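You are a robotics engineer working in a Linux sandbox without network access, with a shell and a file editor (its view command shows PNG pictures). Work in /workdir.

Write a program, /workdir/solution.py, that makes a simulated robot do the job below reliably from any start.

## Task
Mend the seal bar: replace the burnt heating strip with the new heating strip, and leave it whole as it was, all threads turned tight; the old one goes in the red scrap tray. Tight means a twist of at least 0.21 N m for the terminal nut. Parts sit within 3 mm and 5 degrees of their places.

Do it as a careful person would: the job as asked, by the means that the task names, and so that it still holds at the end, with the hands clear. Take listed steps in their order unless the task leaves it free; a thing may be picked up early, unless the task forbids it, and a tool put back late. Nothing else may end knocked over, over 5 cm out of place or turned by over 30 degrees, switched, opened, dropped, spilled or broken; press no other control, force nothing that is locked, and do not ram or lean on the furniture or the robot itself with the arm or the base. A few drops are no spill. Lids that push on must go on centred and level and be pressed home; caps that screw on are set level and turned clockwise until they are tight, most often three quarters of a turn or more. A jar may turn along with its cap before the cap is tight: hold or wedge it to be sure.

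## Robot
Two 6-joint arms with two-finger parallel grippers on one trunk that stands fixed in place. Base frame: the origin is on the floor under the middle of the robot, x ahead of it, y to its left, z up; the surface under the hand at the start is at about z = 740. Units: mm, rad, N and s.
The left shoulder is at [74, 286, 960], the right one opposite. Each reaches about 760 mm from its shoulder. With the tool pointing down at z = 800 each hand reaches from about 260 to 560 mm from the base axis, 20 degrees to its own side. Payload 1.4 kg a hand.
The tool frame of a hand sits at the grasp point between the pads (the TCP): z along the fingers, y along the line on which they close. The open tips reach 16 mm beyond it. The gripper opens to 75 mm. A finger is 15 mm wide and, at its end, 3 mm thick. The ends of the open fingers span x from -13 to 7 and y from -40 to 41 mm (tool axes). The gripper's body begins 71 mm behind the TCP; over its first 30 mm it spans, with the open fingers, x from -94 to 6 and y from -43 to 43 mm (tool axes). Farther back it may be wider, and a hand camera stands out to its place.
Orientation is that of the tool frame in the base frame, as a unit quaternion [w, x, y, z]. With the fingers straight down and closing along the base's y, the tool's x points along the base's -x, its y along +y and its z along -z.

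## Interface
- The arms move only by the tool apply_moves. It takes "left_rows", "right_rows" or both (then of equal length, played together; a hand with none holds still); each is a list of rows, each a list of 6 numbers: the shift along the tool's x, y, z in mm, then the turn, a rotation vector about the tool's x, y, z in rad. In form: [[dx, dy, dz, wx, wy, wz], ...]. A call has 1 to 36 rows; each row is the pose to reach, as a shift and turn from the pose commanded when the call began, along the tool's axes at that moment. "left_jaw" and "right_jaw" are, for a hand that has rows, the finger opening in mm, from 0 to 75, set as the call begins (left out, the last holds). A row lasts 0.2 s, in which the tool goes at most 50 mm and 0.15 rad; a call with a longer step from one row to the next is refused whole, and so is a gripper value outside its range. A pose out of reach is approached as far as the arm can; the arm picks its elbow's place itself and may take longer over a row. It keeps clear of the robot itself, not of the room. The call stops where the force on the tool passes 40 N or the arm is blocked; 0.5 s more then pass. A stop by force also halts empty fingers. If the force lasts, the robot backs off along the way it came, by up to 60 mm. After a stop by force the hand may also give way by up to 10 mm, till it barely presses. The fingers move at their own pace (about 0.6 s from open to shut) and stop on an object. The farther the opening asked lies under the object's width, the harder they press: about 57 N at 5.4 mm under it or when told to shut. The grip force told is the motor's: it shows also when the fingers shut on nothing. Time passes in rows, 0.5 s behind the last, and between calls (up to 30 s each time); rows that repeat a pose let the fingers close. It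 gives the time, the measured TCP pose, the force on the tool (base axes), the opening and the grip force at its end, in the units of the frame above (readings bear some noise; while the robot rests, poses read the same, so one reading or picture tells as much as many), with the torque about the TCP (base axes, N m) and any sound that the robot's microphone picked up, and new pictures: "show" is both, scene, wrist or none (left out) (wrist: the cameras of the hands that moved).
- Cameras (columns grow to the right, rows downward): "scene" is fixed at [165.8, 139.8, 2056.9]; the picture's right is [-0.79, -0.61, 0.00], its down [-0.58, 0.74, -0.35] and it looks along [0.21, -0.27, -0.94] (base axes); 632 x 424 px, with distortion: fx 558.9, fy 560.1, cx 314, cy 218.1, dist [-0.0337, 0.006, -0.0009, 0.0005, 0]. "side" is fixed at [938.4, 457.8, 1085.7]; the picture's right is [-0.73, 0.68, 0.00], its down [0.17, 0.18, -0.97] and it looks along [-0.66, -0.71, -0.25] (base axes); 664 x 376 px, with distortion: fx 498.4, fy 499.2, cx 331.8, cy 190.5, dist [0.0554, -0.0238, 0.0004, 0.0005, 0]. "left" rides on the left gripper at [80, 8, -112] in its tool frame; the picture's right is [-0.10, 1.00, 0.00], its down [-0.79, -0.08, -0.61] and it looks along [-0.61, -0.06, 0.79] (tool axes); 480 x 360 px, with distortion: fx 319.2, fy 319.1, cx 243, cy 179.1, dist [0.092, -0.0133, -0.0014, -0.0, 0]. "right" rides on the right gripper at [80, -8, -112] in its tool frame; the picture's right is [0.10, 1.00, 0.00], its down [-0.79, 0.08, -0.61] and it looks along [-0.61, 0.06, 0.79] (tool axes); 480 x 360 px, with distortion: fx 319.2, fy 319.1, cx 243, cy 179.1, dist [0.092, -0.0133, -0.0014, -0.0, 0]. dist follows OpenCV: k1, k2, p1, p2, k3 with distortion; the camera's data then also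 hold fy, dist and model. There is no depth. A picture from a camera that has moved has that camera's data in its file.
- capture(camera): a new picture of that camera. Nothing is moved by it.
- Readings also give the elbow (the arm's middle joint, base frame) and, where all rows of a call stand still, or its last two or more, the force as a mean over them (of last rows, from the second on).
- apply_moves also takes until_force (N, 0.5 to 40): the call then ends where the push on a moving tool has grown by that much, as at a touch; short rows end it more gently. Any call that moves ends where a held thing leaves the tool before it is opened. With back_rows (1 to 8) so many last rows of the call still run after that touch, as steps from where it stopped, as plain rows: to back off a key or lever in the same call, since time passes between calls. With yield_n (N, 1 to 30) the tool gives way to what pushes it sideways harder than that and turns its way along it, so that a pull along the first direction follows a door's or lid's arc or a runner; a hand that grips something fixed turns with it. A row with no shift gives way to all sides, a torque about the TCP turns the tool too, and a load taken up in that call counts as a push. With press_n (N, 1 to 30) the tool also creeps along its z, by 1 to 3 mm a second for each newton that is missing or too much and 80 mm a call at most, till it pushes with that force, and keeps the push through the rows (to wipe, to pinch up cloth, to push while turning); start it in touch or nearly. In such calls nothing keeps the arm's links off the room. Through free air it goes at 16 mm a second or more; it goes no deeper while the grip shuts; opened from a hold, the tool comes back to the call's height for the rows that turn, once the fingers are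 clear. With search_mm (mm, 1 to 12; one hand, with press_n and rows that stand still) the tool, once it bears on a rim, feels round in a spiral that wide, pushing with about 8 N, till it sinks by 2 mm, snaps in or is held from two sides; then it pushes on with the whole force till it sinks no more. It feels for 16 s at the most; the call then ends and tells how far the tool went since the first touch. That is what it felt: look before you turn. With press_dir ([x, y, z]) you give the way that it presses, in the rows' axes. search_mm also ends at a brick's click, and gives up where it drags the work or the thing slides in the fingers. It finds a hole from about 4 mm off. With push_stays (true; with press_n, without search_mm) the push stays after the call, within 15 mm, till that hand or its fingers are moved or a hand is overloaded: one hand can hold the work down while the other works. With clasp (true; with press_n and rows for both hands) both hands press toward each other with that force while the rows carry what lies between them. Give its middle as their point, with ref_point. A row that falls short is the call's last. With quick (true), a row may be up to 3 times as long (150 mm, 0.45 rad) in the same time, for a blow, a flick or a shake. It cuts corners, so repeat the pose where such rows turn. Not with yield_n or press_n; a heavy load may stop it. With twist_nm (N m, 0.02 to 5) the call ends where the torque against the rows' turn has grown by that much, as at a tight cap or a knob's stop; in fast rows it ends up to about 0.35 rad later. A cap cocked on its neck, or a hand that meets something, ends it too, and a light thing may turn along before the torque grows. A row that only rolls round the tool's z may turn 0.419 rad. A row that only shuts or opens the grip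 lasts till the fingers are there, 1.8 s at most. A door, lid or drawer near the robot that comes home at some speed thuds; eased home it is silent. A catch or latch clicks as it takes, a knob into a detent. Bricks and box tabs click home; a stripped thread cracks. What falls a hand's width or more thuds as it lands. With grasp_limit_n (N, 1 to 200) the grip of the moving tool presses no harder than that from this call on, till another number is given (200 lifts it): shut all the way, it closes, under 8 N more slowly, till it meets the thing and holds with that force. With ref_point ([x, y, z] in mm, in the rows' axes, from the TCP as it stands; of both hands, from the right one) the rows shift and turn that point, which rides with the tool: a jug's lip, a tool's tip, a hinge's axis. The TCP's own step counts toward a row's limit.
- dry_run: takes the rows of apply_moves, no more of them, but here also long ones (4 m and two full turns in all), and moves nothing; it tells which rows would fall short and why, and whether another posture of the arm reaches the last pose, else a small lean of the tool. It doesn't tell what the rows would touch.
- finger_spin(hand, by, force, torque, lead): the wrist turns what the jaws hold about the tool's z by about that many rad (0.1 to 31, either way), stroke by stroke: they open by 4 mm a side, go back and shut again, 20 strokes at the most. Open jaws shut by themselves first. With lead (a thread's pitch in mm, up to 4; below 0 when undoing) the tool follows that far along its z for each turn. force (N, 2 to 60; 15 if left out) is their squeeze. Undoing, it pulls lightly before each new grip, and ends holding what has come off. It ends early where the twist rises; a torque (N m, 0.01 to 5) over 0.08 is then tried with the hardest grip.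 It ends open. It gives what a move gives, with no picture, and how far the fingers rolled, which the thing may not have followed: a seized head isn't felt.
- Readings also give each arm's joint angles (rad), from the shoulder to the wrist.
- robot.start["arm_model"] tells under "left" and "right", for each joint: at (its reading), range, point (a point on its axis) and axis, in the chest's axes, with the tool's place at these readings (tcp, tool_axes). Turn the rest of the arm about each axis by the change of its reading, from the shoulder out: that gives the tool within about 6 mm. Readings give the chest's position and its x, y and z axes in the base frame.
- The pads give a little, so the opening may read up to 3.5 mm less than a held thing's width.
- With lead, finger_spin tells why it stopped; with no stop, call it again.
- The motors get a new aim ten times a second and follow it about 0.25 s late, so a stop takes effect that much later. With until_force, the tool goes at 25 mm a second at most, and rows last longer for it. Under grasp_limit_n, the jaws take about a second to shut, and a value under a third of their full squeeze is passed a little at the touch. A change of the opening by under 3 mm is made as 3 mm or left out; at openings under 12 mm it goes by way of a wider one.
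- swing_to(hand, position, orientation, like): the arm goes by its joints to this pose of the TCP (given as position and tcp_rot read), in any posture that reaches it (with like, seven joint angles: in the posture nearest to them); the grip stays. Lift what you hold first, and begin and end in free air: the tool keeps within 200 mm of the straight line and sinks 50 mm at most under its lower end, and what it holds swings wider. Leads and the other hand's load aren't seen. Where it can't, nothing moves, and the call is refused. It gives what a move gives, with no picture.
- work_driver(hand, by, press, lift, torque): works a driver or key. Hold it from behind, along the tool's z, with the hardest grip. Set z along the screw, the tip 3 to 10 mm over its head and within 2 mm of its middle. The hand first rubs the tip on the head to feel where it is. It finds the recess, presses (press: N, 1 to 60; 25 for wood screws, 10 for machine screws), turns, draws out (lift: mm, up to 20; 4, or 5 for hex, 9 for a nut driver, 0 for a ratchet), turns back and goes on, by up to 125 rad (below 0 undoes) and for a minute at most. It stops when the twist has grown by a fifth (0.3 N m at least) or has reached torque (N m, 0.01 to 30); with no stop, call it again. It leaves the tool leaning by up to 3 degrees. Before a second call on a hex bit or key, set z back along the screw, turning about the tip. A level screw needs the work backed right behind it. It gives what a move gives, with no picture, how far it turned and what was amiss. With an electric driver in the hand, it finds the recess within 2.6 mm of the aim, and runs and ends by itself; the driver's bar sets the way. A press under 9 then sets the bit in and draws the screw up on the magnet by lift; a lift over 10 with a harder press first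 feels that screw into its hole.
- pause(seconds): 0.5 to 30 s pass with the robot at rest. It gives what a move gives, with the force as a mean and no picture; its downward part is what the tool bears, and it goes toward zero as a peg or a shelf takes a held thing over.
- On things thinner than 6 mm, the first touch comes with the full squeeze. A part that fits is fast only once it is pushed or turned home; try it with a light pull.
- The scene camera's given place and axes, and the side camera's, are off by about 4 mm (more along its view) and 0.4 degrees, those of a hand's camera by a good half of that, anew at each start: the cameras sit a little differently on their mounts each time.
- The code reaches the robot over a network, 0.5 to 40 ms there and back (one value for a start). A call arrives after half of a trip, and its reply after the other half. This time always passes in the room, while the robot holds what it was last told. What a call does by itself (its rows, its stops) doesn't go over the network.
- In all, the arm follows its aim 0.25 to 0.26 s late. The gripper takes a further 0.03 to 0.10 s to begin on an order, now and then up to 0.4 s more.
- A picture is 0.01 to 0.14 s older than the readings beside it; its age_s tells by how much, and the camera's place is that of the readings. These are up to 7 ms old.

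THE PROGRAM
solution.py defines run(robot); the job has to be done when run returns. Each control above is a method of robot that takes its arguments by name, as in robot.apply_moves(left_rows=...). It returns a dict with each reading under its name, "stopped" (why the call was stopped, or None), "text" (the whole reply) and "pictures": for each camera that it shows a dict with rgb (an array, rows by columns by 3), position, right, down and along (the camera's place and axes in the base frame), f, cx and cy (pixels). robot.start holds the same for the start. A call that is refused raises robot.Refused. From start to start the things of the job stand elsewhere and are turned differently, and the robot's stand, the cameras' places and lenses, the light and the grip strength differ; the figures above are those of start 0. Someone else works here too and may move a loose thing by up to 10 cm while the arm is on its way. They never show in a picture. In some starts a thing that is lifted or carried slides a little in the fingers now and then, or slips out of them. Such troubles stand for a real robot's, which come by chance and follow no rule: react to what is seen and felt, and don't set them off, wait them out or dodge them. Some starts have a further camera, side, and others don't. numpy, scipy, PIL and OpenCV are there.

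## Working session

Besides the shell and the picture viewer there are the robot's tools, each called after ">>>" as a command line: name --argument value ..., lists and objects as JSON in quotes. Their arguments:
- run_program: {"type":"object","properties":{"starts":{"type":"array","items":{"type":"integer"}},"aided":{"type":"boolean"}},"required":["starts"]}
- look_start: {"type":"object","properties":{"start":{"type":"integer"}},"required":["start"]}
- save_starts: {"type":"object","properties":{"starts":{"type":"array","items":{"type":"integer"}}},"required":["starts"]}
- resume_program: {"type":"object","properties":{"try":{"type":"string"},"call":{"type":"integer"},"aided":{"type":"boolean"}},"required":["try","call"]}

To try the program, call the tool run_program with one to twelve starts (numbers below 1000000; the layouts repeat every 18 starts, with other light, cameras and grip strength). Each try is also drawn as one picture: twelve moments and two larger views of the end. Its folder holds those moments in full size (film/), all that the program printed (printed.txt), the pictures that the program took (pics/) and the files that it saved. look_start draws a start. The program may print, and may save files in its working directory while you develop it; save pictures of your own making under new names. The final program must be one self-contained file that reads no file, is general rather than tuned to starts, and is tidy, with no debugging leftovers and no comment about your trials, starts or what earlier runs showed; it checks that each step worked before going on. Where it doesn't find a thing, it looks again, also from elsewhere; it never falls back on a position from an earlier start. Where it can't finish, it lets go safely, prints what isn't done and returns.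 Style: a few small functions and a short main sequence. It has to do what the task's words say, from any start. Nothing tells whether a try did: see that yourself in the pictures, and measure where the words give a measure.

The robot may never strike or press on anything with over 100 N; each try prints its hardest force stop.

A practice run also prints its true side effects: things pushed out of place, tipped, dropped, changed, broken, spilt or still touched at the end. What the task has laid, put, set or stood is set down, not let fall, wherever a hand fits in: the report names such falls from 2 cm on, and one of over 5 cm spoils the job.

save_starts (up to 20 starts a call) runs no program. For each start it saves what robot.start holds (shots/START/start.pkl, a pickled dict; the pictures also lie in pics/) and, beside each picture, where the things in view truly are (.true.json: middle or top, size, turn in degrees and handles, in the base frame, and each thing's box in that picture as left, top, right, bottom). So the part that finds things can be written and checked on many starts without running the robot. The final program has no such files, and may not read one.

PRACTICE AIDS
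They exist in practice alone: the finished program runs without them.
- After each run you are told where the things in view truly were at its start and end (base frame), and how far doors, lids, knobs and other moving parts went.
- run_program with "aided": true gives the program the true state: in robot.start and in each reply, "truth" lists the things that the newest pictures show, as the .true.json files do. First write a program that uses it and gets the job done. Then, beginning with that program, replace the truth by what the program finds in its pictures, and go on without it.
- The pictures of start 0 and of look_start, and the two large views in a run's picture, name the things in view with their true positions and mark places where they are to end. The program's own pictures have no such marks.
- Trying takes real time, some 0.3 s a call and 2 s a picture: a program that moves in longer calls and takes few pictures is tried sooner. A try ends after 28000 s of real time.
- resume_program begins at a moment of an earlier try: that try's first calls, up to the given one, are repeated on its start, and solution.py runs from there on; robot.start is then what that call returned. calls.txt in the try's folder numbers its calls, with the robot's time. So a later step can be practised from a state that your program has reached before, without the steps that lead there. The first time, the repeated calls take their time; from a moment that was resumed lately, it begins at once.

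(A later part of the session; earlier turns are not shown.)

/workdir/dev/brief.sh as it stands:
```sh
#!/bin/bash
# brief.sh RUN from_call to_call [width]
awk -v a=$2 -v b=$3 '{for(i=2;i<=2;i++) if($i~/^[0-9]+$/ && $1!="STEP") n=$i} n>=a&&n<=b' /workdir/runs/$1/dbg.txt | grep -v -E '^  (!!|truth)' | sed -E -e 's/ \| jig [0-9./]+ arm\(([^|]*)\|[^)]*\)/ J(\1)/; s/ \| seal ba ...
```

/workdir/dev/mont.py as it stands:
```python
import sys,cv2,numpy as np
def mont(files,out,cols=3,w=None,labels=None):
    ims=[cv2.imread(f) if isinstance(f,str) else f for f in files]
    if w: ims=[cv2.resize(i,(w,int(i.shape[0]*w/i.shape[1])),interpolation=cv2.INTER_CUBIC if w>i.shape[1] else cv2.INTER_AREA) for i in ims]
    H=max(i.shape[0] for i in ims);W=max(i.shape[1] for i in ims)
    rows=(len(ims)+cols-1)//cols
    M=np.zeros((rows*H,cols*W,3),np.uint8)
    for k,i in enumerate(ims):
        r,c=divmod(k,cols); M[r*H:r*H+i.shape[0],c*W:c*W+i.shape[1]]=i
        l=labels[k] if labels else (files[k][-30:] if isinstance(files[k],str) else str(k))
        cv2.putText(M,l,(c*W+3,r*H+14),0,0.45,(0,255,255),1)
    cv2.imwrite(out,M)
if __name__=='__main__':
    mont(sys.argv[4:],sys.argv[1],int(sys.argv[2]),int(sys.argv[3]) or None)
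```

```bash
cd /workdir; sed -n 960,1440p dev/main.py
```

```text
        def awkward(T):    # a long part had better not be swung round
            way, swing = norm((T - part.place)[:2, 3]), abs(T[:3, 0] @ part.place[:3, 1])
            return way / 1000 + (part.tail * swing / 35 if part.tail else 3 * cramped[cell_of(T[:3, 3])])

        heights, cramped, places = self.heights(part), self.cramped(), [support.place @ place for place in places]
        best, ways = (np.inf,), sorted((awkward(T), k) for k, T in enumerate(places))
        grips = part.grips if support is self.bar or part in self.mounted else [*part.grips, *part.spare]
        for lean, arm, (point, heading) in product([*LEANS, *TILTS[:2]], self.arms, grips):
            grip = pinch(point, heading, lean)
            cost, turn = min(((arm.effort(part.place @ t @ grip, heights), t) for t in part.turns), key=lambda c: c[0])
            cost += lean ** 2 + 8 * (lean < 0) + 0.1 * (arm.aside is not None) + self.whim()
            cost += self.crowding(part, part.place @ turn @ grip)
            for way, k in ways:
                if cost + way >= best[0]:
                    break
                best = min(best, (cost + way + arm.effort(places[k] @ grip, heights), arm, grip, turn, k), key=lambda b: b[0])
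        if best[0] == np.inf:
            raise Mishap(f"neither arm can move the {part.name}")
        return best

    def cost(self, part, support, places):
        with suppress(Mishap):
            return self.plan(part, support, places)[0]
        return np.inf

    def approach(self, arm, part, grip):
        """Brings the open fingers round the part, looking on the way."""
        self.use(arm, part.place[:3, 3])
        high, arm.width = up(part.place @ grip @ flat(z=-40), 20), part.width(grip)
        arm.goto(up(high, max(0, TABLE + CARRY + 15 - high[2, 3])), jaw=arm.width + 16)
        self.look(arm, part)
        arm.goto(up(part.place @ grip, 18), pace=20)
        self.look(arm, part)
        arm.goto(part.place @ grip, pace=6)

    def take(self, arm, part, grip):
        self.approach(arm, part, grip)
        arm.move(jaw=0)
        part.lost = not arm.pinches()
        if part.lost:
            raise Mishap(f"the fingers missed the {part.name}")
        offset = gap(inv(arm.where()) @ part.place @ grip, np.eye(4)) * [1, 0, 1, 0, 1, 0]
        arm.hold = arm.gripped = nudge(np.eye(4), offset) @ inv(grip)
        arm.load, part.lay = part, part.place
        self.mounted = [other for other in self.mounted if other is not part]
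        arm.rise(pace=7)
        self.look(arm)

    def let_go(self, arm, part):
        """Opens the fingers and looks whether the part stays at its place, or how it has tipped."""
        arm.move(arm.where())
        arm.move(up(arm.where(), 25), pace=10, jaw=arm.width + 16)
        if part.fallen():
            self.examine(part)
        else:
            self.look(arm, part)

    def put(self, arm, support, place):
        """Sets the load down at a place on the support. What has to end under the beam is slid there, tail first."""
        def over(height, slid=1.0):
            return arm.holding(support.place @ place, height, (way * (1 - slid), 0), 25 * (way > 0 and height > 10))

        goal = support.place @ place
        way = max(0, BEAM[0] + 15 - carry(goal, (-arm.load.tail, 0, 0))[0]) / max(goal[0, 0], 0.5)
        arm.goto(over(CARRY - 5, 0))
        arm.goto(over(30, 0), pace=20)
        self.look(arm, *([support] if support is self.tray and way < 60 else []))    # from farther ahead it is out of view
        arm.goto(over(16, 0), over(16), pace=15)
        arm.move(over(10), over(-4), pace=5)
        self.let_go(arm, arm.unload(support.place @ place))

    def offset(self, part, seat):
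        """Where a part, or the tail of a long one, is from a seat on the bar."""
        return carry(inv(self.bar.place @ seat) @ part.place, (-part.tail, 0, 0)) + (part.tail, 0, 0)

    def poised(self, arm, seat, height, spot=(0, 0), far=None, sway=0.0):
        """The pose of the tool that has the load at a height over a seat on the bar. The far end of a long load stays
        clear of the rims unless its height is given."""
        far = max(arm.load.rims[0], height) + 8 if far is None else far
        return arm.holding(self.bar.place @ seat, height, spot, far - height, sway)

    def tap(self, arm, seat, rim, last, spot):
        """Lifts the load over a rim, lowers it at another spot and tells where from the rim's middle it is then read."""
        arm.move(*[self.poised(arm, seat, rim + z, xy) for z, xy in ((4.5, last), (4.5, spot), (-6.5, spot))], pace=4)
        return self.offset(arm.load, up(seat, rim))

    def sink(self, arm, seat, rim, last, middle):
        """Taps round the middle till the load sinks below a rim, and gives the spot where it did. Where the rim is felt
        to be higher than thought, the seat is raised to match."""
        for spot in TAPS + middle:
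            felt, last = self.tap(arm, seat, rim, last, spot), spot
            if felt[2] < -3.4 and norm(felt[:2]) < 8:
                return spot
            seat[2, 3] += max(felt[2], 0)
        raise Mishap(f"the {arm.load.name} does not go on")

    def descend(self, arm, seat, floor):
        """Feels the load's way down to the floor over its seat. A first tap beside the mark tells the true level. A long
        part goes tail first, as the camera shows that end; its far end sways as it sinks, till it catches."""
        part = arm.load
        backwards, sideways = (inv(self.bar.place @ seat) @ arm.where())[:2, :2].T
        middle = -0.8 * backwards    # a load looks a little farther off than it is
        spot = middle + 6.5 * sideways
        seat = up(seat, max(-3, self.tap(arm, seat, part.rims[0], spot, spot)[2]))
        for rim in part.rims:
            spot = middle = self.sink(arm, seat, rim, spot, middle)
        if part.tail:
            arm.move(*[self.poised(arm, seat, 2.5 + (rim - 8) * 0.8 ** k, spot + (np.sin(1.3 * k), 0),
                                   (part.rims[0] + 8) * (1 - k / 32), 5 * np.sin(0.8 * k) * np.sin(0.1 * k) ** 0.5)
                       for k in range(32)])
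            arm.move(self.poised(arm, seat, -1.5, spot, far=-1), pace=5)
        else:    # a clamp is kept off the cover's end
            arm.move(self.poised(arm, seat, floor - 3.5, spot - (2.5 * (part in self.clamps), 0)), pace=3)
        arm.picture()
        arm.sight_load(self.but(part))
        if self.offset(part, seat)[2] > floor + (5 if part.tail else 2.7):
            raise Mishap(f"the {part.name} does not go down")

    def thread(self, arm, seat):
        """Brings the load over a stud, or the cover over the strip, and leaves it on its seat."""
        part, floor = arm.load, NUT_TURNS * (arm.load in self.nuts)
        arm.goto(self.poised(arm, seat, CARRY + 5 - seat[2, 3]))
        self.look(arm)
        arm.goto(self.poised(arm, seat, part.rims[0] + (16 if part is self.cover else 8)), pace=12)
        if not self.look(arm):
            raise Mishap("the bar is not seen clearly")
        self.descend(arm, seat, floor)
        self.mounted.append(arm.unload(up(self.bar.place @ seat, floor)))
        if part is self.cover:
            self.centre(arm, seat)
        self.let_go(arm, part)
        if part is self.cover and abs(self.offset(part, seat)[0]) > 2.5:
            raise Mishap("the cover leaves no room for a clamp")
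        if part.tail:
            self.check_far_end(part)

    def centre(self, arm, seat):
        """Slides the cover on the bar till it leaves room for both clamps. It looks a little farther off than it is."""
        for _ in range(4):
            self.look(arm, self.cover)
            miss, before = self.offset(self.cover, seat)[:2] - (0.6, 0), arm.where()
            if abs(miss[0]) < 0.8:
                break
            arm.move(pose(-self.cover.place[:3, :2] @ miss) @ before)
            self.cover.place = flat(*gap(arm.where(), before)[:2]) @ self.cover.place

    def check_far_end(self, part):
        arm = self.peer(part, [(part.tail - 10, 0, 0)])
        level, caught = leeway(1.5, 1, 0.7, 0.3, 0.1, 0.2), leeway(1.5, 1, 0.7, 2, 3, 1)
        motion = wary_fit(arm.view, [part], self.but(part) + arm.hand(), part.place @ flat(-part.tail), level, caught, 0.12)[0]
        if 2 * part.tail * (motion @ part.place)[2, 0] > 9:
            raise Mishap(f"the far end of the {part.name} is not down")

    def transfer(self, part, support, places):
        """Moves a part to one of the places on the support."""
        self.retrieve(part)
        _, arm, grip, turn, k = self.plan(part, support, places)
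        part.place = part.place @ turn
        if support is not self.bar:
            part.refuge = support, places[k]
        elif part not in self.mounted:
            part.refuge = self.top, part.place
        self.take(arm, part, grip)
        if support is self.bar:
            self.thread(arm, places[k])
        else:
            self.put(arm, support, places[k])

    def park(self, part):
        """Lays a part on the bench. The cover may also go on the strip rest, on the side that the new strip leaves free."""
        spots = self.spots(part)
        if part is self.cover:
            side = -np.sign((inv(self.rest.place) @ self.new.place)[1, 3])
            spots += [self.rest.place @ flat(0, 25 * side, 14) @ turn for turn in part.turns]
        self.transfer(part, self.top, spots)

    def scrapped(self):
        return not self.old.lost and (np.abs(carry(inv(self.tray.place), self.old.corners())) < (187, 39, 20)).all()

    def scrap(self):
        if not self.scrapped():
            self.transfer(self.old, self.tray, [flat(z=5) @ turn for turn in self.old.turns])
        with suppress(Mishap):
            self.find([self.tray], self.tray.place)
        if not self.scrapped():
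            raise Mishap("the burnt strip is not in the tray")

    def refit(self, part):
        """Puts a part on its seat. One that lies badly for that is first laid more handily."""
        self.retrieve(part)
        seats = [part.seat @ turn for turn in part.turns]
        direct = self.cost(part, self.bar, seats)
        if direct > 7:
            least, arm, grip = self.plan(part.at(self.bar.place @ part.seat), self.bar, seats)[:3]
            heights = self.heights(part)
            spots = [spot for spot in self.spots(part) if arm.effort(spot @ grip, heights) < 2]
            if self.cost(part, self.top, spots) + least + 3 < direct:
                self.transfer(part, self.top, spots)
        self.transfer(part, self.bar, seats)

    # ------------------------------------------------------------ the nuts

    def sweep(self, nut, way):
        """The arm that can turn the nut farthest, and the grips of one stroke. That runs anticlockwise for the way 1
        and clockwise for -1."""
        heights, options = self.heights(), []
        for arm, lean in product(self.arms, LEANS):
            point = (0, 0, 8.5 + 3 * lean)    # high enough for the fingers to miss the clamp
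            grips = [pinch(point, arm.bearing(nut.place[:3, 3]) + way * h, lean) for h in np.linspace(-1.2, 1.2, 19)]
            efforts = np.array([arm.effort(nut.place @ grip, heights) for grip in grips])
            runs = label(efforts < 2)[0]
            for run in range(1, runs.max() + 1):
                steps = np.flatnonzero(runs == run)
                worth = len(steps) / 7 - efforts[steps].mean() - lean ** 2 - self.whim()
                options.append((worth, arm, grips[steps[0]:steps[-1] + 1]))
        _, arm, grips = max(options, key=lambda o: o[0], default=(0, None, []))
        if len(grips) < 4:
            raise Mishap("neither arm can turn the nut")
        return arm, grips

    def face(self, nut, way):
        """Brings a hand round the nut to turn it. The choice is made again once that arm knows its errors."""
        nut.place = pose(nut.place[:3, 3])
        for _ in range(2):
            arm, grips = self.sweep(nut, way)
            self.use(arm, nut.place[:3, 3])
        for grip in grips[-1], grips[len(grips) // 2]:
            arm.goto(up(nut.place @ grip, 38), jaw=nut.span[1] + 16)
            self.look(arm, nut)
        self.approach(arm, nut, self.deepened(nut, grips)[0])
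        return arm, grips

    def deepened(self, nut, grips):
        """The higher the nut stands over its clamp, the deeper the fingers may take it."""
        return [up(grip, -0.7 * (nut.place[2, 3] - TABLE - nut.seat[2, 3])) for grip in grips]

    def stroke(self, arm, nut, grips, twist=None):
        """Shuts the fingers on the nut and turns it through the grips. Near the end of the thread it is pressed down."""
        before, push = arm.where(), 2.0 if nut.undone > NUT_TURNS - 1.5 else 0.2
        arm.move(*[up(nut.place @ grip, -push) for grip in self.deepened(nut, grips[1:])], jaw=0, twist=twist)
        if not arm.pinches():
            raise Mishap("the fingers missed the nut")
        turns = gap(arm.where(), before)[5] / (2 * np.pi)
        nut.undone, nut.place = nut.undone + turns, up(nut.place, turns)
        nut.place[2, 3] = np.clip(nut.place[2, 3], TABLE + nut.seat[2, 3], TABLE + nut.seat[2, 3] + NUT_TURNS)

    def swing_back(self, arm, nut, grips):
        """Opens the fingers and takes them back to the first grip, high enough to miss the clamp."""
        lifts = np.minimum(5, np.minimum(2.5 * np.arange(len(grips)), 1.5 * np.arange(len(grips))[::-1]))
        goals = [up(nut.place @ grip, lift) for grip, lift in zip(self.deepened(nut, grips[::-1]), lifts)]
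        arm.move(*goals, jaw=arm.width + 12)

    def nut_height(self, arm, nut, *others):
        """Lets go of the nut and sees how far it stands over its seat. The other parts are looked at, too."""
        arm.move(up(arm.where(), 22), pace=10, jaw=arm.width + 16)
        self.look(arm, nut, *others)
        return nut.place[2, 3] - TABLE - nut.seat[2, 3]

    def unscrew(self, nut, turns):
        """Goes on till the nut is undone by so many turns in all."""
        arm, grips = self.face(nut, 1)
        self.stroke(arm, nut, grips)
        while nut.undone < turns:
            self.swing_back(arm, nut, grips)
            self.stroke(arm, nut, grips)
        height = self.nut_height(arm, nut)
        if height < turns - 2.5:
            nut.undone = height
            raise Mishap("the nut has not come up")

    def take_off(self, nut):
        """Unscrews a nut and lays it aside. One that has gone missing in its last turn is off already."""
        if nut.undone < NUT_TURNS + (-1 if nut.lost else 0.1):
            self.unscrew(nut, NUT_TURNS + 0.5)
        self.park(nut)

    def askew(self, clamp):
        return abs(gap(clamp.place, self.bar.place @ clamp.seat)[5]) > np.radians(3)

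    def straighten(self, clamp):
        """Takes a clamp by its lip, beside the nut, and turns it into line with the bar."""
        arm, grip = self.plan(clamp, self.bar, [clamp.seat])[1:3]
        self.approach(arm, clamp, flat(17) @ grip)
        clamp.place = self.bar.place @ clamp.seat
        arm.move(clamp.place @ flat(17) @ grip, jaw=0)
        self.let_go(arm, clamp)

    def creep(self, arm, nut, end):
        """Turns on in small steps, up to the grip `end` at most, and tells whether the nut has come tight. For a margin,
        it goes on for a few steps more unless the twist is ample."""
        T, twists, axis = arm.where(), [arm.twist], pose(nut.place[:3, 3])
        while twists[-1] < AMPLE and max(twists[:-3], default=0) < TIGHT:
            if max(twists) < TIGHT and gap(T, nut.place @ end)[5] < 0.04:
                return False
            T = axis @ flat(yaw=-0.06) @ inv(axis) @ T
            arm.move(T)
            twists.append(arm.twist)
        arm.move(arm.where())
        return True

    def tighten(self, nut, clamp):
        if nut.lost and self.offset(nut, nut.seat)[2] > NUT_TURNS - 1:
            self.refit(nut)
        if self.askew(clamp):
            if nut.undone < 0.3:
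                self.unscrew(nut, 0.3)
            self.straighten(clamp)
        arm, grips = self.face(nut, -1)
        while True:
            self.stroke(arm, nut, grips, twist=0.2)
            tight = self.creep(arm, nut, grips[-1])
            if tight or nut.undone < -3:
                break
            self.swing_back(arm, nut, grips)
        nut.undone, height = 0.0, self.nut_height(arm, nut, clamp)
        if height > 2.5 or not tight:
            nut.undone = height
            raise Mishap("the nut has not come tight")
        if self.askew(clamp):
            raise Mishap("the clamp has turned under the nut")

    # ------------------------------------------------------------ mishaps

    def withdraw(self, but=None):
        for arm in self.arms:
            if arm is not but and arm.aside != 0:
                arm.tuck()

    def note_drop(self, arm):
        """A load that drops while it is lifted off its seat is expected back there. Any other is lost."""
        part, seat = arm.load, self.bar.place @ arm.load.seat
        part.lost = any(norm((T - seat)[:2, 3]) > 15 for T in (part.place, part.lay))
        arm.unload(part.lay)
        self.mounted += [] if part.lost else [part]

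    def free_hands(self):
        """Opens the fingers. What they still hold is set down first, unless it has not come away at all."""
        for arm in self.arms:
            if arm.holds() and norm(gap(arm.load.place, arm.load.lay)[:3]) < 6:
                arm.load.undone = min(arm.load.undone, NUT_TURNS - 1)
                self.note_drop(arm)
            if arm.holds():
                support, place = arm.load.refuge
                arm.rise()
                if support.lost:
                    arm.goto(arm.holding(arm.load.lay, TABLE + CARRY - arm.load.lay[2, 3]))
                    support.lost = False
                    self.find([support], support.place)
                self.put(arm, support, place)
            elif arm.aside is None:
                if arm.load:
                    self.note_drop(arm)
                arm.move(jaw=max(45, arm.opening))

    def track_down(self, part):
        """Finds a lost part by what has changed on the bench. If it shows nowhere, its last place is tried again."""
        def backdrop(z):
            first, parts = self.at_first
            return first.from_above(z) - first.drawn(parts, z) + first.drawn(others, z)

        last, mounted, others = part.place, self.mounted, self.but(part)
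        self.mounted = [other for other in mounted if other is not part]
        odds = np.exp(-norm(MAP - last[:2, 3], axis=2) / 1200)
        for view in self.overviews():
            part.place = flat(z=TABLE)
            for place in [place for likeness, place in likely_places(view, [part], odds, backdrop) if likeness > 0.5][:2]:
                ray = carry(inv(view.place), place[:3, 3])
                depth = min(ray[2], *cast(view.place, others, ray[None, :2] / ray[2])[0])    # it may lie on something
                part.place = pose(carry(view.place, ray * depth / ray[2]), place[:3, :3])
                with suppress(Mishap):
                    return self.examine(part)
        self.mounted, part.place, part.lost, part.astray = mounted, last, False, False

    def retrieve(self, part):
        """Finds a part that has dropped or was moved, and stands it upright."""
        if part.lost:
            self.track_down(part)
        for _ in range(5):
            if part.fallen() and not part.tail:
                self.tumble(part)
        part.lost = part.place[2, 2] < 0.8
        if part.lost:
            raise Mishap(f"the {part.name} lies the wrong way up")

    def clearing(self, arm, part, heights):
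        """A free spot near the jig at which the hand can lean both ways."""
        def cost(spot):
            efforts = [min(20, arm.effort(spot @ pinch((0, 0, 6), 0, tilt), heights)) for tilt in TILTS[[0, -1]]]
            return sum(efforts) + norm((spot - self.jig.place)[:2, 3]) / 200

        ahead = [spot for spot in self.spots(part) if (flat(yaw=-arm.bearing(spot[:3, 3])) @ spot)[0, 0] > 0.8]
        return min((spot for spot in ahead if norm((spot - self.jig.place)[:2, 3]) < 350), key=cost, default=self.jig.place)

    def tumble(self, part):
        """Moves a fallen part to a free spot, and on the way turns it as far towards upright as the hand can lean."""
        heights, options = self.heights(part), []
        sides = [(part.place @ flat(yaw=k * np.pi / 6))[:3, 1] for k in range(0, 12, 1 if part in self.nuts else 3)]
        for arm in self.arms:
            spot = self.clearing(arm, part, heights)
            efforts = [arm.effort(spot @ pinch((0, 0, 6), 0, tilt), heights) for tilt in TILTS]
            for side, before in product([side for side in sides if abs(side[2]) < 0.7], TILTS):
                T = pinch(carry(part.place, part.core) - (0, 0, 4), np.arctan2(-side[0], side[1]), before)
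                cost = arm.effort(T, heights) + self.crowding(part, T) + 10 * abs(side[2]) + self.whim()
                for after, effort in zip(TILTS, efforts):
                    goal = spot @ pinch((0, 0, 0), 0, after) @ inv(T) @ part.place
                    tilt = np.arccos(np.clip(goal[2, 2], -1, 1))
                    falls_back = tilt > np.radians(105)
                    options.append((cost + effort + 4 * tilt + 4 * falls_back, arm, inv(part.place) @ T, goal))
        cost, arm, grip, goal = min(options, key=lambda option: option[0])
        if cost == np.inf:
            raise Mishap(f"neither arm can pick up the {part.name}")
        part.refuge = self.top, part.resting(goal, TABLE)
        self.take(arm, part, grip)
        self.put(arm, *part.refuge)

    def persist(self, step, *parts):
        """Does a step. After a mishap it frees the hands and starts the step over."""
        for self.attempt in range(ATTEMPTS):
            try:
                if self.attempt:
                    self.free_hands()
                for arm in self.arms if self.attempt == 2 else []:
                    arm.rise()
                    arm.errors = Errors()
                return step(*parts)
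            except Mishap as mishap:
                print(mishap)
        raise Mishap(f"giving up after {ATTEMPTS} attempts")


def steps_of(bench):
    steps = [("find the parts", bench.survey)]
    steps += [("take off a nut", bench.take_off, nut) for nut in bench.nuts]
    steps += [("take off a clamp", bench.park, clamp) for clamp in bench.clamps]
    steps += [("take off the cover", bench.park, bench.cover), ("scrap the burnt strip", bench.scrap)]
    steps += [("fit the new strip", bench.refit, bench.new), ("put the cover back", bench.refit, bench.cover)]
    steps += [("put a clamp back", bench.refit, clamp) for clamp in bench.clamps]
    for nut, clamp in zip(bench.nuts, bench.clamps):
        steps += [("put a nut back", bench.refit, nut), ("tighten it", bench.tighten, nut, clamp)]
    return steps


def run(robot):
    bench = Bench(robot)
    steps = steps_of(bench)
    try:
        while steps:
            bench.persist(*steps[0][1:])
            steps.pop(0)
    except (Mishap, robot.Refused) as mishap:
        print(f"{mishap}; not done:", ", ".join(step[0] for step in steps))
    for finish in bench.free_hands, bench.withdraw:
        with suppress(Mishap, robot.Refused):
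            finish()
```

```bash
cd /workdir; dev/brief.sh 048_start20000 381 530 230
```

```text
 look 381 | end clamp 0.61 0.5 -0.3 0.0 0.0°
STEP 5 take off the cover n=381 t=0
 plan 0.8s cost 7.4 right lean 30 grip [-125.6 0. 17.7] to [ 475.7 -229.5 754. ] 45
 look 384 J(0.8 -0.2 0.3)| cover 0.71 2.2 1.9 0.0 -0.1°
 look 386 J(1.2 0.1 -0.2)| cover 0.73 -2.3 -0.5 0.0 0.4°
 move 387 r (0.3 1.1 -0.5|0.2 0.2 0.1) F [0.6 0. 2.2] M -0.04 jaw 38.2
 move 388 r F [0.6 0.6 1.9] M 0.00 jaw 21.2
 move 389 r (-1.0 -0.8 -0.4|-0.1 0.4 -0.2) F [ 0. -0.1 -1.2] M 0.00 jaw 21.2
 look 390 J(-0.2 0.1 -0.3)| load 0.56/0.57(-0.1 0.3 0.1|-0.0 -0.1 0.4) at [-143.9 1.8 89.4] far [144.1 -1.8 88. ]
 MISHAP 391 stopped in row 4 (right hand): the held thing left the tool move<goto<put
 move 392 r F [-0.1 -0.3 -0.5] M 0.03 jaw 45.4
 changes 394 cover 0.70 [ 399. -169.] 46 | 0.66 [ 420. -145.] 46 | 0.65 [ 375. -193.] 46 | 0.60 [ 444. -121.] 46
 look 397 J(-0.3 0.0 -0)
 pin 397 | cover 0.68 1.0 0.8 -2.0 0.6° pitch 3.1 [ 401.5 -167.1 739.1] yaw 47 z-axis [ 7 -14 99] astray {U61 L62 R60 D63} {U72 D71 L56 R64} [([393,-169,750],-134,167)]
 look 399 J(-0.3 0.9 0)
 pin 399 | cover 0.71 1.0 0.1 -1.2 0.1° pitch 3.2 [ 403.4 -167.7 736.6] yaw 47 z-axis [ 3 -11 99] astray {U48 L60 R50 D60} {U71 D66 L65 R65} [([393,-169,750],-134,167)]
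 plan 0.2s cost 15.6 right lean 30 grip [-125.6 0. 17.7] to [ 475.7 -229.5 754. ] 45
 look 401 J(-0.0 0.2 -0)| cover 0.84 -3.1 -0.5 0.6 -1.1° pitch -1.3
 look 403 J(0.2 -0.1 0.6)| cover 0.54 -2.3 0.4 -0.3 0.1° pitch -2.3
 move 404 r (1.3 -0.8 2.9|0.5 -0.0 -0.3) F [-3.9 -0.3 5.4] M -0.06 jaw 38.2
 move 405 r F [-2.1 1.3 4. ] M -0.01 jaw 21.0
 move 406 r (-1.3 -1.7 -1.9|-0.3 0.3 0) F [ 0.8 1.5 -1. ] M -0.04 jaw 21.0
 look 407 J(-0.3 0.3 0.5)| load 0.41/0.44(-0.2 0.1 -0.1|-0.1 -0.1 -0.4)
 look 410 J(-0.9 -1.2 -1.5)| load 0.49/0.50(-0.4 0.0 0.0|-0.2 -0.1 -0.5)
 move 412 r (0.0 0.5 3.2|0.3 0.2 -0.3) F [-0.1 0.5 5.6] M -0.02 jaw 20.8
 look 415 J(-0.7 0.6 -0.7)| cover 0.56 0.5 0.6 -0.0 -0.4°
STEP 6 scrap the burnt strip n=415 t=0
 plan 0.5s cost 0.5 right lean 0 grip [38.8 0. 10.2] to [305.7 -38.2 745. ] 40
 look 418 J(-0.3 0.2 -0.3)| burnt str 0.74 -0.2 0.3 0.0 -0.1°
 look 420 J(0.1 -0.2 0)| burnt str 0.77 0.3 1.0 0.0 -0.1°
 move 421 r (1.3 1.9 -0.7|0.1 -0.1 0) F [0.7 0.2 0.3] M 0.04 jaw 29.8
 move 422 r F [ 0.4 -0.2 0.9] M 0.05 jaw 13.0
 move 423 r (0.6 1.2 -2.0|0.1 -0.2 0) F [-0.4 -0.7 -2.6] M -0.03 jaw 13.0
 look 424 J(0.5 -1.1 -0.5)| load 0.82(0.0 -0.1 0.3|0.0 -0.1 0.1) at [ 2. 1. 87.1]
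 look 427 J(0.3 -1.3 1.1)| scrap tra 0.65 0.3 -1.7 0.0 -0.4° | load 0.75(0.0 0.0 0.3|0.0 -0.1 0)
 move 429 r (-0.7 0.7 9.7|0.3 -0.1 0) F [-2.4 -2.6 5.8] M -0.03 jaw 13.0
 look 432 J(0.8 -1.2 0.3)| burnt str 0.47 -1.5 -0.1 0.0 -0.5°
 search scrap tray 0.83 [303.4 -35.2 740. ] 40.6 | 0.78 [272.7 -61.5 740. ] 40.6 | 0.75 [327.2 -14.8 740. ] 40.6 | 0.74 [253.9 -77.6 740. ] 40.6
STEP 7 fit the new strip n=435 t=0
 plan 0.1s cost 0.4 right lean 0 grip [-135.2 0. 9.7] to [ 374.5 -135.6 776. ] 45
 plan 0.1s cost 0.4 right lean 0 grip [-135.2 0. 9.7] to [ 374.5 -135.6 776. ] 45
 look 438 J(-0.3 -0.5 0.3)| new strip 0.88 -0.1 -1.9 0.0 -0.5°
 look 440 J(0.7 0.5 0.6)| new strip 0.77 -0.0 0.1 -0.0 0.1°
 move 441 r (3.0 0.5 1.9|0.1 -0.7 -0.1) F [ 0.1 -0.9 0.6] M -0.01 jaw 30.0
 move 442 r F [-1.3 -0.3 0.3] M 0.04 jaw 13.0
 move 443 r (-1.4 -0.5 -1.2|-0.1 0.4 -0) F [-2.7 0.6 -2.5] M -0.01 jaw 13.0
 look 444 J(-0.0 0.2 0.5)| load 0.64/0.59(0.0 -0.0 0.1|-0.1 -0.1 -0.1)
 look 446 J(0.1 -0.8 -0.1)| load 0.57/0.61(0.0 0.3 0.1|0.0 -0.1 -0) at [-158.5 -0.4 94.5] far [157.4 -0.4 102.9]
 look 448 J(0.1 -0.6 -0.1)| load 0.71(-0.3 0.1 0.3|-0.0 -0.0 0.1) at [-160.1 0.4 71.7] far [155.8 -1.3 76.2]
 at [-1.1 6.4 -2.4] [156.7 7.1 8.6]
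 at [-0.8 0.3 -6.5] [157. 1.3 5.6]
 at [-0.5 -0.5 -6.8] [156.6 -0.4 17.4]
 move 452 r (-0.5 -0.0 -0.2|0.1 0.1 0.4) F [-0.6 -1.3 0.7] M -0.01 jaw 13.0
 move 453 r (0.3 -0.0 2.6|-0.1 0.2 0.1) F [-0.7 0.4 4.9] M 0.02 jaw 13.0
 held 454 | load 0.68(-0.3 0.1 0.2|-0.0 -0.0 0.2)
 at [ 1. -0.2 1.3] [159. 0.2 0.5]
 look 457 J(-0.0 -0.1 -0.1)| new strip 0.73 0.8 -0.1 0.0 -0.3°
 look 460 J(-0.2 0.6 0.2)
 far end 0.59 [0.4 1.5 0.1] | 0.63 [0.2 1.7 0.6]
STEP 8 put the cover back n=460 t=0
 plan 0.1s cost 5.0 right lean 12 grip [-123. 0. 18.4] to [ 374.2 -135. 767. ] 45
 plan 0.1s cost 5.0 right lean 12 grip [-123. 0. 18.4] to [ 374.2 -135. 767. ] 45
 look 462 J(0.1 -1.0 -0)| cover 0.65 1.6 0.3 0.0 -0.1°
 look 464 J(-0.1 1.0 -0)| cover 0.62 -0.4 -0.5 0.0 -0.1°
 move 465 r (0.6 0.7 0.7|0.4 0.1 0.1) F [-0.5 2.3 2.9] M -0.04 jaw 37.8
 move 466 r F [0.1 1.3 2.5] M -0.02 jaw 20.8
 move 467 r (-0.7 -1.4 -1.9|-0.1 0.4 -0.3) F [ 0.6 0.6 -3.5] M 0.00 jaw 20.8
 look 468 J(-0.2 0.2 -0.4)| load 0.46/0.55(-1.4 -0.0 0.1|-0.0 0.1 -0.2)
 look 470 J(0.5 -0.6 -0.1)| load 0.47/0.47(-1.3 -0.2 0.0|-0.0 -0.0 0.2) at [-144. -1.4 95. ] far [143.9 -1.8 103. ]
 look 472 J(-0.5 0.4 -0.3)| load 0.50/0.51(-0.8 0.0 0.0|-0.1 0.0 -0.1) at [-147.5 2. 54.5] far [140.5 2.7 58.4]
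 at [-2.1 7.8 -1.9] [141.7 6.4 8.1]
 at [-0.9 0.5 0.2] [142.8 -1.5 10.8]
 at [-0.9 -0. -0. ] [143. -0.5 9.9]
 at [-0.8 -1.6 -0. ] [143. -3.7 10.8]
 at [ 0.2 1. -0.3] [144.1 -0.6 9.6]
 at [-2.8 -0.9 -0.3] [141. -1.6 8.9]
 at [ 1.3 -1. -0.1] [145.1 -2.7 9.6]
 at [-1.9 2.6 -0.1] [141.8 -0.4 10.9]
 at [-2.1 -2.7 -0.4] [141.7 -5.5 9.2]
 at [ 1.2 0.5 -0.6] [145. -0.7 10.4]
 at [-2.7 1.4 -0.4] [141.1 0.2 11.7]
 at [ 0.4 -3. -0.5] [144.3 -5.4 8.8]
 at [ 0.4 2.1 -0.6] [144.2 1.4 8.9]
 at [-4.5 -2.2 -0.5] [139.4 -4.3 8. ]
 at [ 2. -0.9 -0.6] [145.9 -1.5 8.9]
 at [-4. 2.9 -0.5] [139.8 0.4 8.8]
 at [-1.7 -2.5 -0.6] [142. -4.9 10.7]
 at [ 2.2 2.5 -0.5] [146. 0.5 9.7]
 at [-6.4 0.4 -0.6] [137.5 -0.8 8.3]
 at [ 1.9 -2.4 -0.7] [145.7 -4.3 9.5]
 at [-1.3 3.7 -0.5] [142.6 2.1 7.9]
 at [-3.7 -3. -0.6] [140.1 -4.2 8.4]
 at [ 3.1 0.8 -0.8] [146.9 -0.6 9.4]
 at [-4.4 2.3 -0.8] [139.4 1.2 9.8]
 at [ 0.3 -4.2 -0.7] [144.1 -6.4 8.7]
 at [ 0.3 4.3 -0.7] [144.1 3.8 9. ]
 at [-4.6 -1.4 -0.8] [139.1 -3.2 10.9]
 at [ 2.8 -1.9 -0.8] [146.7 -3.1 9.2]
 at [-0.9 4.1 -0.8] [142.7 4. 12.9]
 MISHAP 501 the cover does not go on sink<descend<thread<transfer<refit<persist
 look 505 J(0.1 -0.3 -0.1)| load 0.48/0.50(-0.9 -0.1 0.1|0.1 0.1 0.4)
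 move 507 r (5.3 1.0 3.9|0.5 -1.2 -0.1) F [-1. -0.5 1.8] M 0.02 jaw 20.8
 look 510 J(-0.2 0.0 -0.3)| cover 0.60 5.3 1.4 0.0 0.2°
 plan 0.1s cost 5.0 right lean 12 grip [-123. 0. 18.4] to [ 374.8 -135.5 767. ] 45
 plan 0.1s cost 5.0 right lean 12 grip [-123. 0. 18.4] to [ 374.8 -135.5 767. ] 45
 look 513 J(-0.1 0.5 -0.1)| cover 0.57 -0.0 -0.4 0.0 -0.1°
 look 515 J(-0.1 0.6 -0.1)| cover 0.59 -0.1 0.5 0.0 0.1°
 move 516 r (1.0 0.1 -0.1|-0.0 -0.3 -0.2) F [-0.5 0. 1.6] M 0.04 jaw 37.8
 move 517 r F [-0.1 -0.3 2. ] M 0.03 jaw 20.8
 move 518 r (-0.7 -0.2 -0.2|-0.0 0.2 -0.1) F [ 0.9 1. -1.8] M -0.01 jaw 20.8
 look 519 J(-0.1 0.0 -0.2)| load 0.45/0.52(-0.3 -0.1 0.2|0.0 0.1 0.1)
 look 521 J(-0.5 0.9 -0.2)| load 0.48/0.42(-0.2 -0.2 0.1|0.1 -0.0 0.4) at [-141.7 1.5 94. ] far [146.1 1. 104. ]
 look 523 J(-0.1 -0.3 -0.2)| load 0.52/0.55(-0.3 -0.0 0.2|-0.0 -0.0 0.2) at [-147.5 0.7 54.9] far [140.4 0.6 59.6]
 at [-1.5 6.6 -1.3] [142.3 5.8 9.3]
 at [-1.1 -0.4 -0.1] [142.6 -2.2 11.4]
 at [-0.2 0.7 -0.2] [143.6 1. 10. ]
 at [ 0.5 -1.1 -0.1] [144.2 -2.5 12.1]
 at [ 1.2 1.3 -0.1] [145.1 -0.3 9.7]
 at [-1.2 -1.2 -0.3] [142.6 -3.8 9.7]
 at [ 2.5 -1.2 -0.1] [146.3 -2.8 10.5]
 at [-1.8 3.1 -0.1] [142. 2.4 10.2]
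 at [-2.4 -1.6 -0.3] [141.4 -3.4 10.1]
 at [ 2.4 0.8 -0.1] [146.3 0.8 10.4]
 at [-3.5 1. -0.3] [140.3 -1.4 10.5]
 at [ 1.2 -3.6 -0.2] [145. -4.6 10.3]
 at [ 0.2 2.8 -0.5] [144. 1.9 10.5]
 at [-3.2 -2.3 -0.3] [140.6 -4.1 9.2]
 at [ 2.6 -1. -0.3] [146.4 -0.6 9.5]
 at [-3.1 3.1 -0.5] [140.8 2.1 10. ]
 at [-1.3 -4.2 -0.5] [142.6 -4.8 8.9]
 at [ 2.9 2.2 -0.5] [146.7 1.2 9.5]
 at [-3.6 0.1 -0.6] [140.2 -2.4 9.9]
 at [ 2.6 -2.3 -0.6] [146.3 -3.2 12.1]
 at [-1. 3.9 -0.7] [142.8 5.4 11. ]
 at [-3.8 -3.5 -0.4] [140. -4.9 9.6]
 at [ 3.5 0.6 -0.6] [147.3 1.4 9.9]
 at [-4.6 1.7 -0.8] [139.3 0.6 8.2]
 at [ 0.6 -4.5 -0.7] [144.4 -5.8 10.6]
 at [ 0.4 4. -0.7] [144.1 4.9 10.8]
 at [-5.4 -1. -0.7] [138.4 -1.7 11.3]
 at [ 3.7 -2.2 -0.6] [147.5 -1.9 10.3]
 at [-3.7 3.8 -0.6] [140.1 3.5 10. ]
```

```bash
cd /workdir; grep -E "^STEP|truth" runs/048_start20000/dbg.txt | cut -c1-700 | sed -n 8,22p; python dev/mont.py view/m1.jpg 4 480 runs/048_start20000/ov_{386,390,397,399,401,403,407,410,462,464,468,472}.jpg
```

```text
  truth [('new heati', [434.0, -194.0, 756.0], -136.0, 0), ('non-stick', [369.0, -134.0, 775.0], -135.0, 0), ('end clamp', [296.0, -480.0, 747.0], 111.0, 0), ('end clamp', [262.0, -241.0, 787.0], 46.0, 0), ('terminal ', [325.0, -428.0, 748.0], -122.0, 0), ('terminal ', [324.0, -368.0, 748.0], 108.0, 0), ('burnt hea', [368.0, -134.0, 778.0], -135.0, 0)]
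STEP 4 take off a clamp n=364 t=0
  truth [('new heati', [434.0, -194.0, 756.0], -136.0, 0), ('non-stick', [369.0, -134.0, 775.0], -135.0, 0), ('end clamp', [296.0, -480.0, 747.0], 111.0, 0), ('end clamp', [268.0, -405.0, 747.0], -68.0, 0), ('terminal ', [325.0, -428.0, 748.0], -122.0, 0), ('terminal ', [324.0, -368.0, 748.0], 108.0, 0), ('burnt hea', [368.0, -134.0, 778.0], -135.0, 0)]
STEP 5 take off the cover n=381 t=0
  truth [('new heati', [435.0, -195.0, 756.0], -136.0, 0), ('non-stick', [470.0, -229.0, 762.0], -136.0, 180), ('end clamp', [296.0, -480.0, 747.0], 111.0, 0), ('end clamp', [268.0, -405.0, 747.0], -68.0, 0), ('terminal ', [325.0, -428.0, 748.0], -122.0, 0), ('terminal ', [324.0, -368.0, 748.0], 108.0, 0), ('burnt hea', [368.0, -134.0, 778.0], -135.0, 0)]
STEP 6 scrap the burnt strip n=415 t=0
  truth [('new heati', [435.0, -195.0, 756.0], -136.0, 0), ('non-stick', [470.0, -229.0, 762.0], -136.0, 180), ('end clamp', [296.0, -480.0, 747.0], 111.0, 0), ('end clamp', [268.0, -405.0, 747.0], -68.0, 0), ('terminal ', [325.0, -428.0, 748.0], -122.0, 0), ('terminal ', [324.0, -368.0, 748.0], 108.0, 0), ('burnt hea', [299.0, -38.0, 746.0], -140.0, 0)]
STEP 7 fit the new strip n=435 t=0
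  truth [('new heati', [369.0, -134.0, 778.0], -135.0, 0), ('non-stick', [470.0, -229.0, 762.0], -136.0, 180), ('end clamp', [296.0, -480.0, 747.0], 111.0, 0), ('end clamp', [268.0, -405.0, 747.0], -68.0, 0), ('terminal ', [325.0, -428.0, 748.0], -122.0, 0), ('terminal ', [324.0, -368.0, 748.0], 108.0, 0), ('burnt hea', [299.0, -38.0, 746.0], -140.0, 0)]
STEP 8 put the cover back n=460 t=0
```

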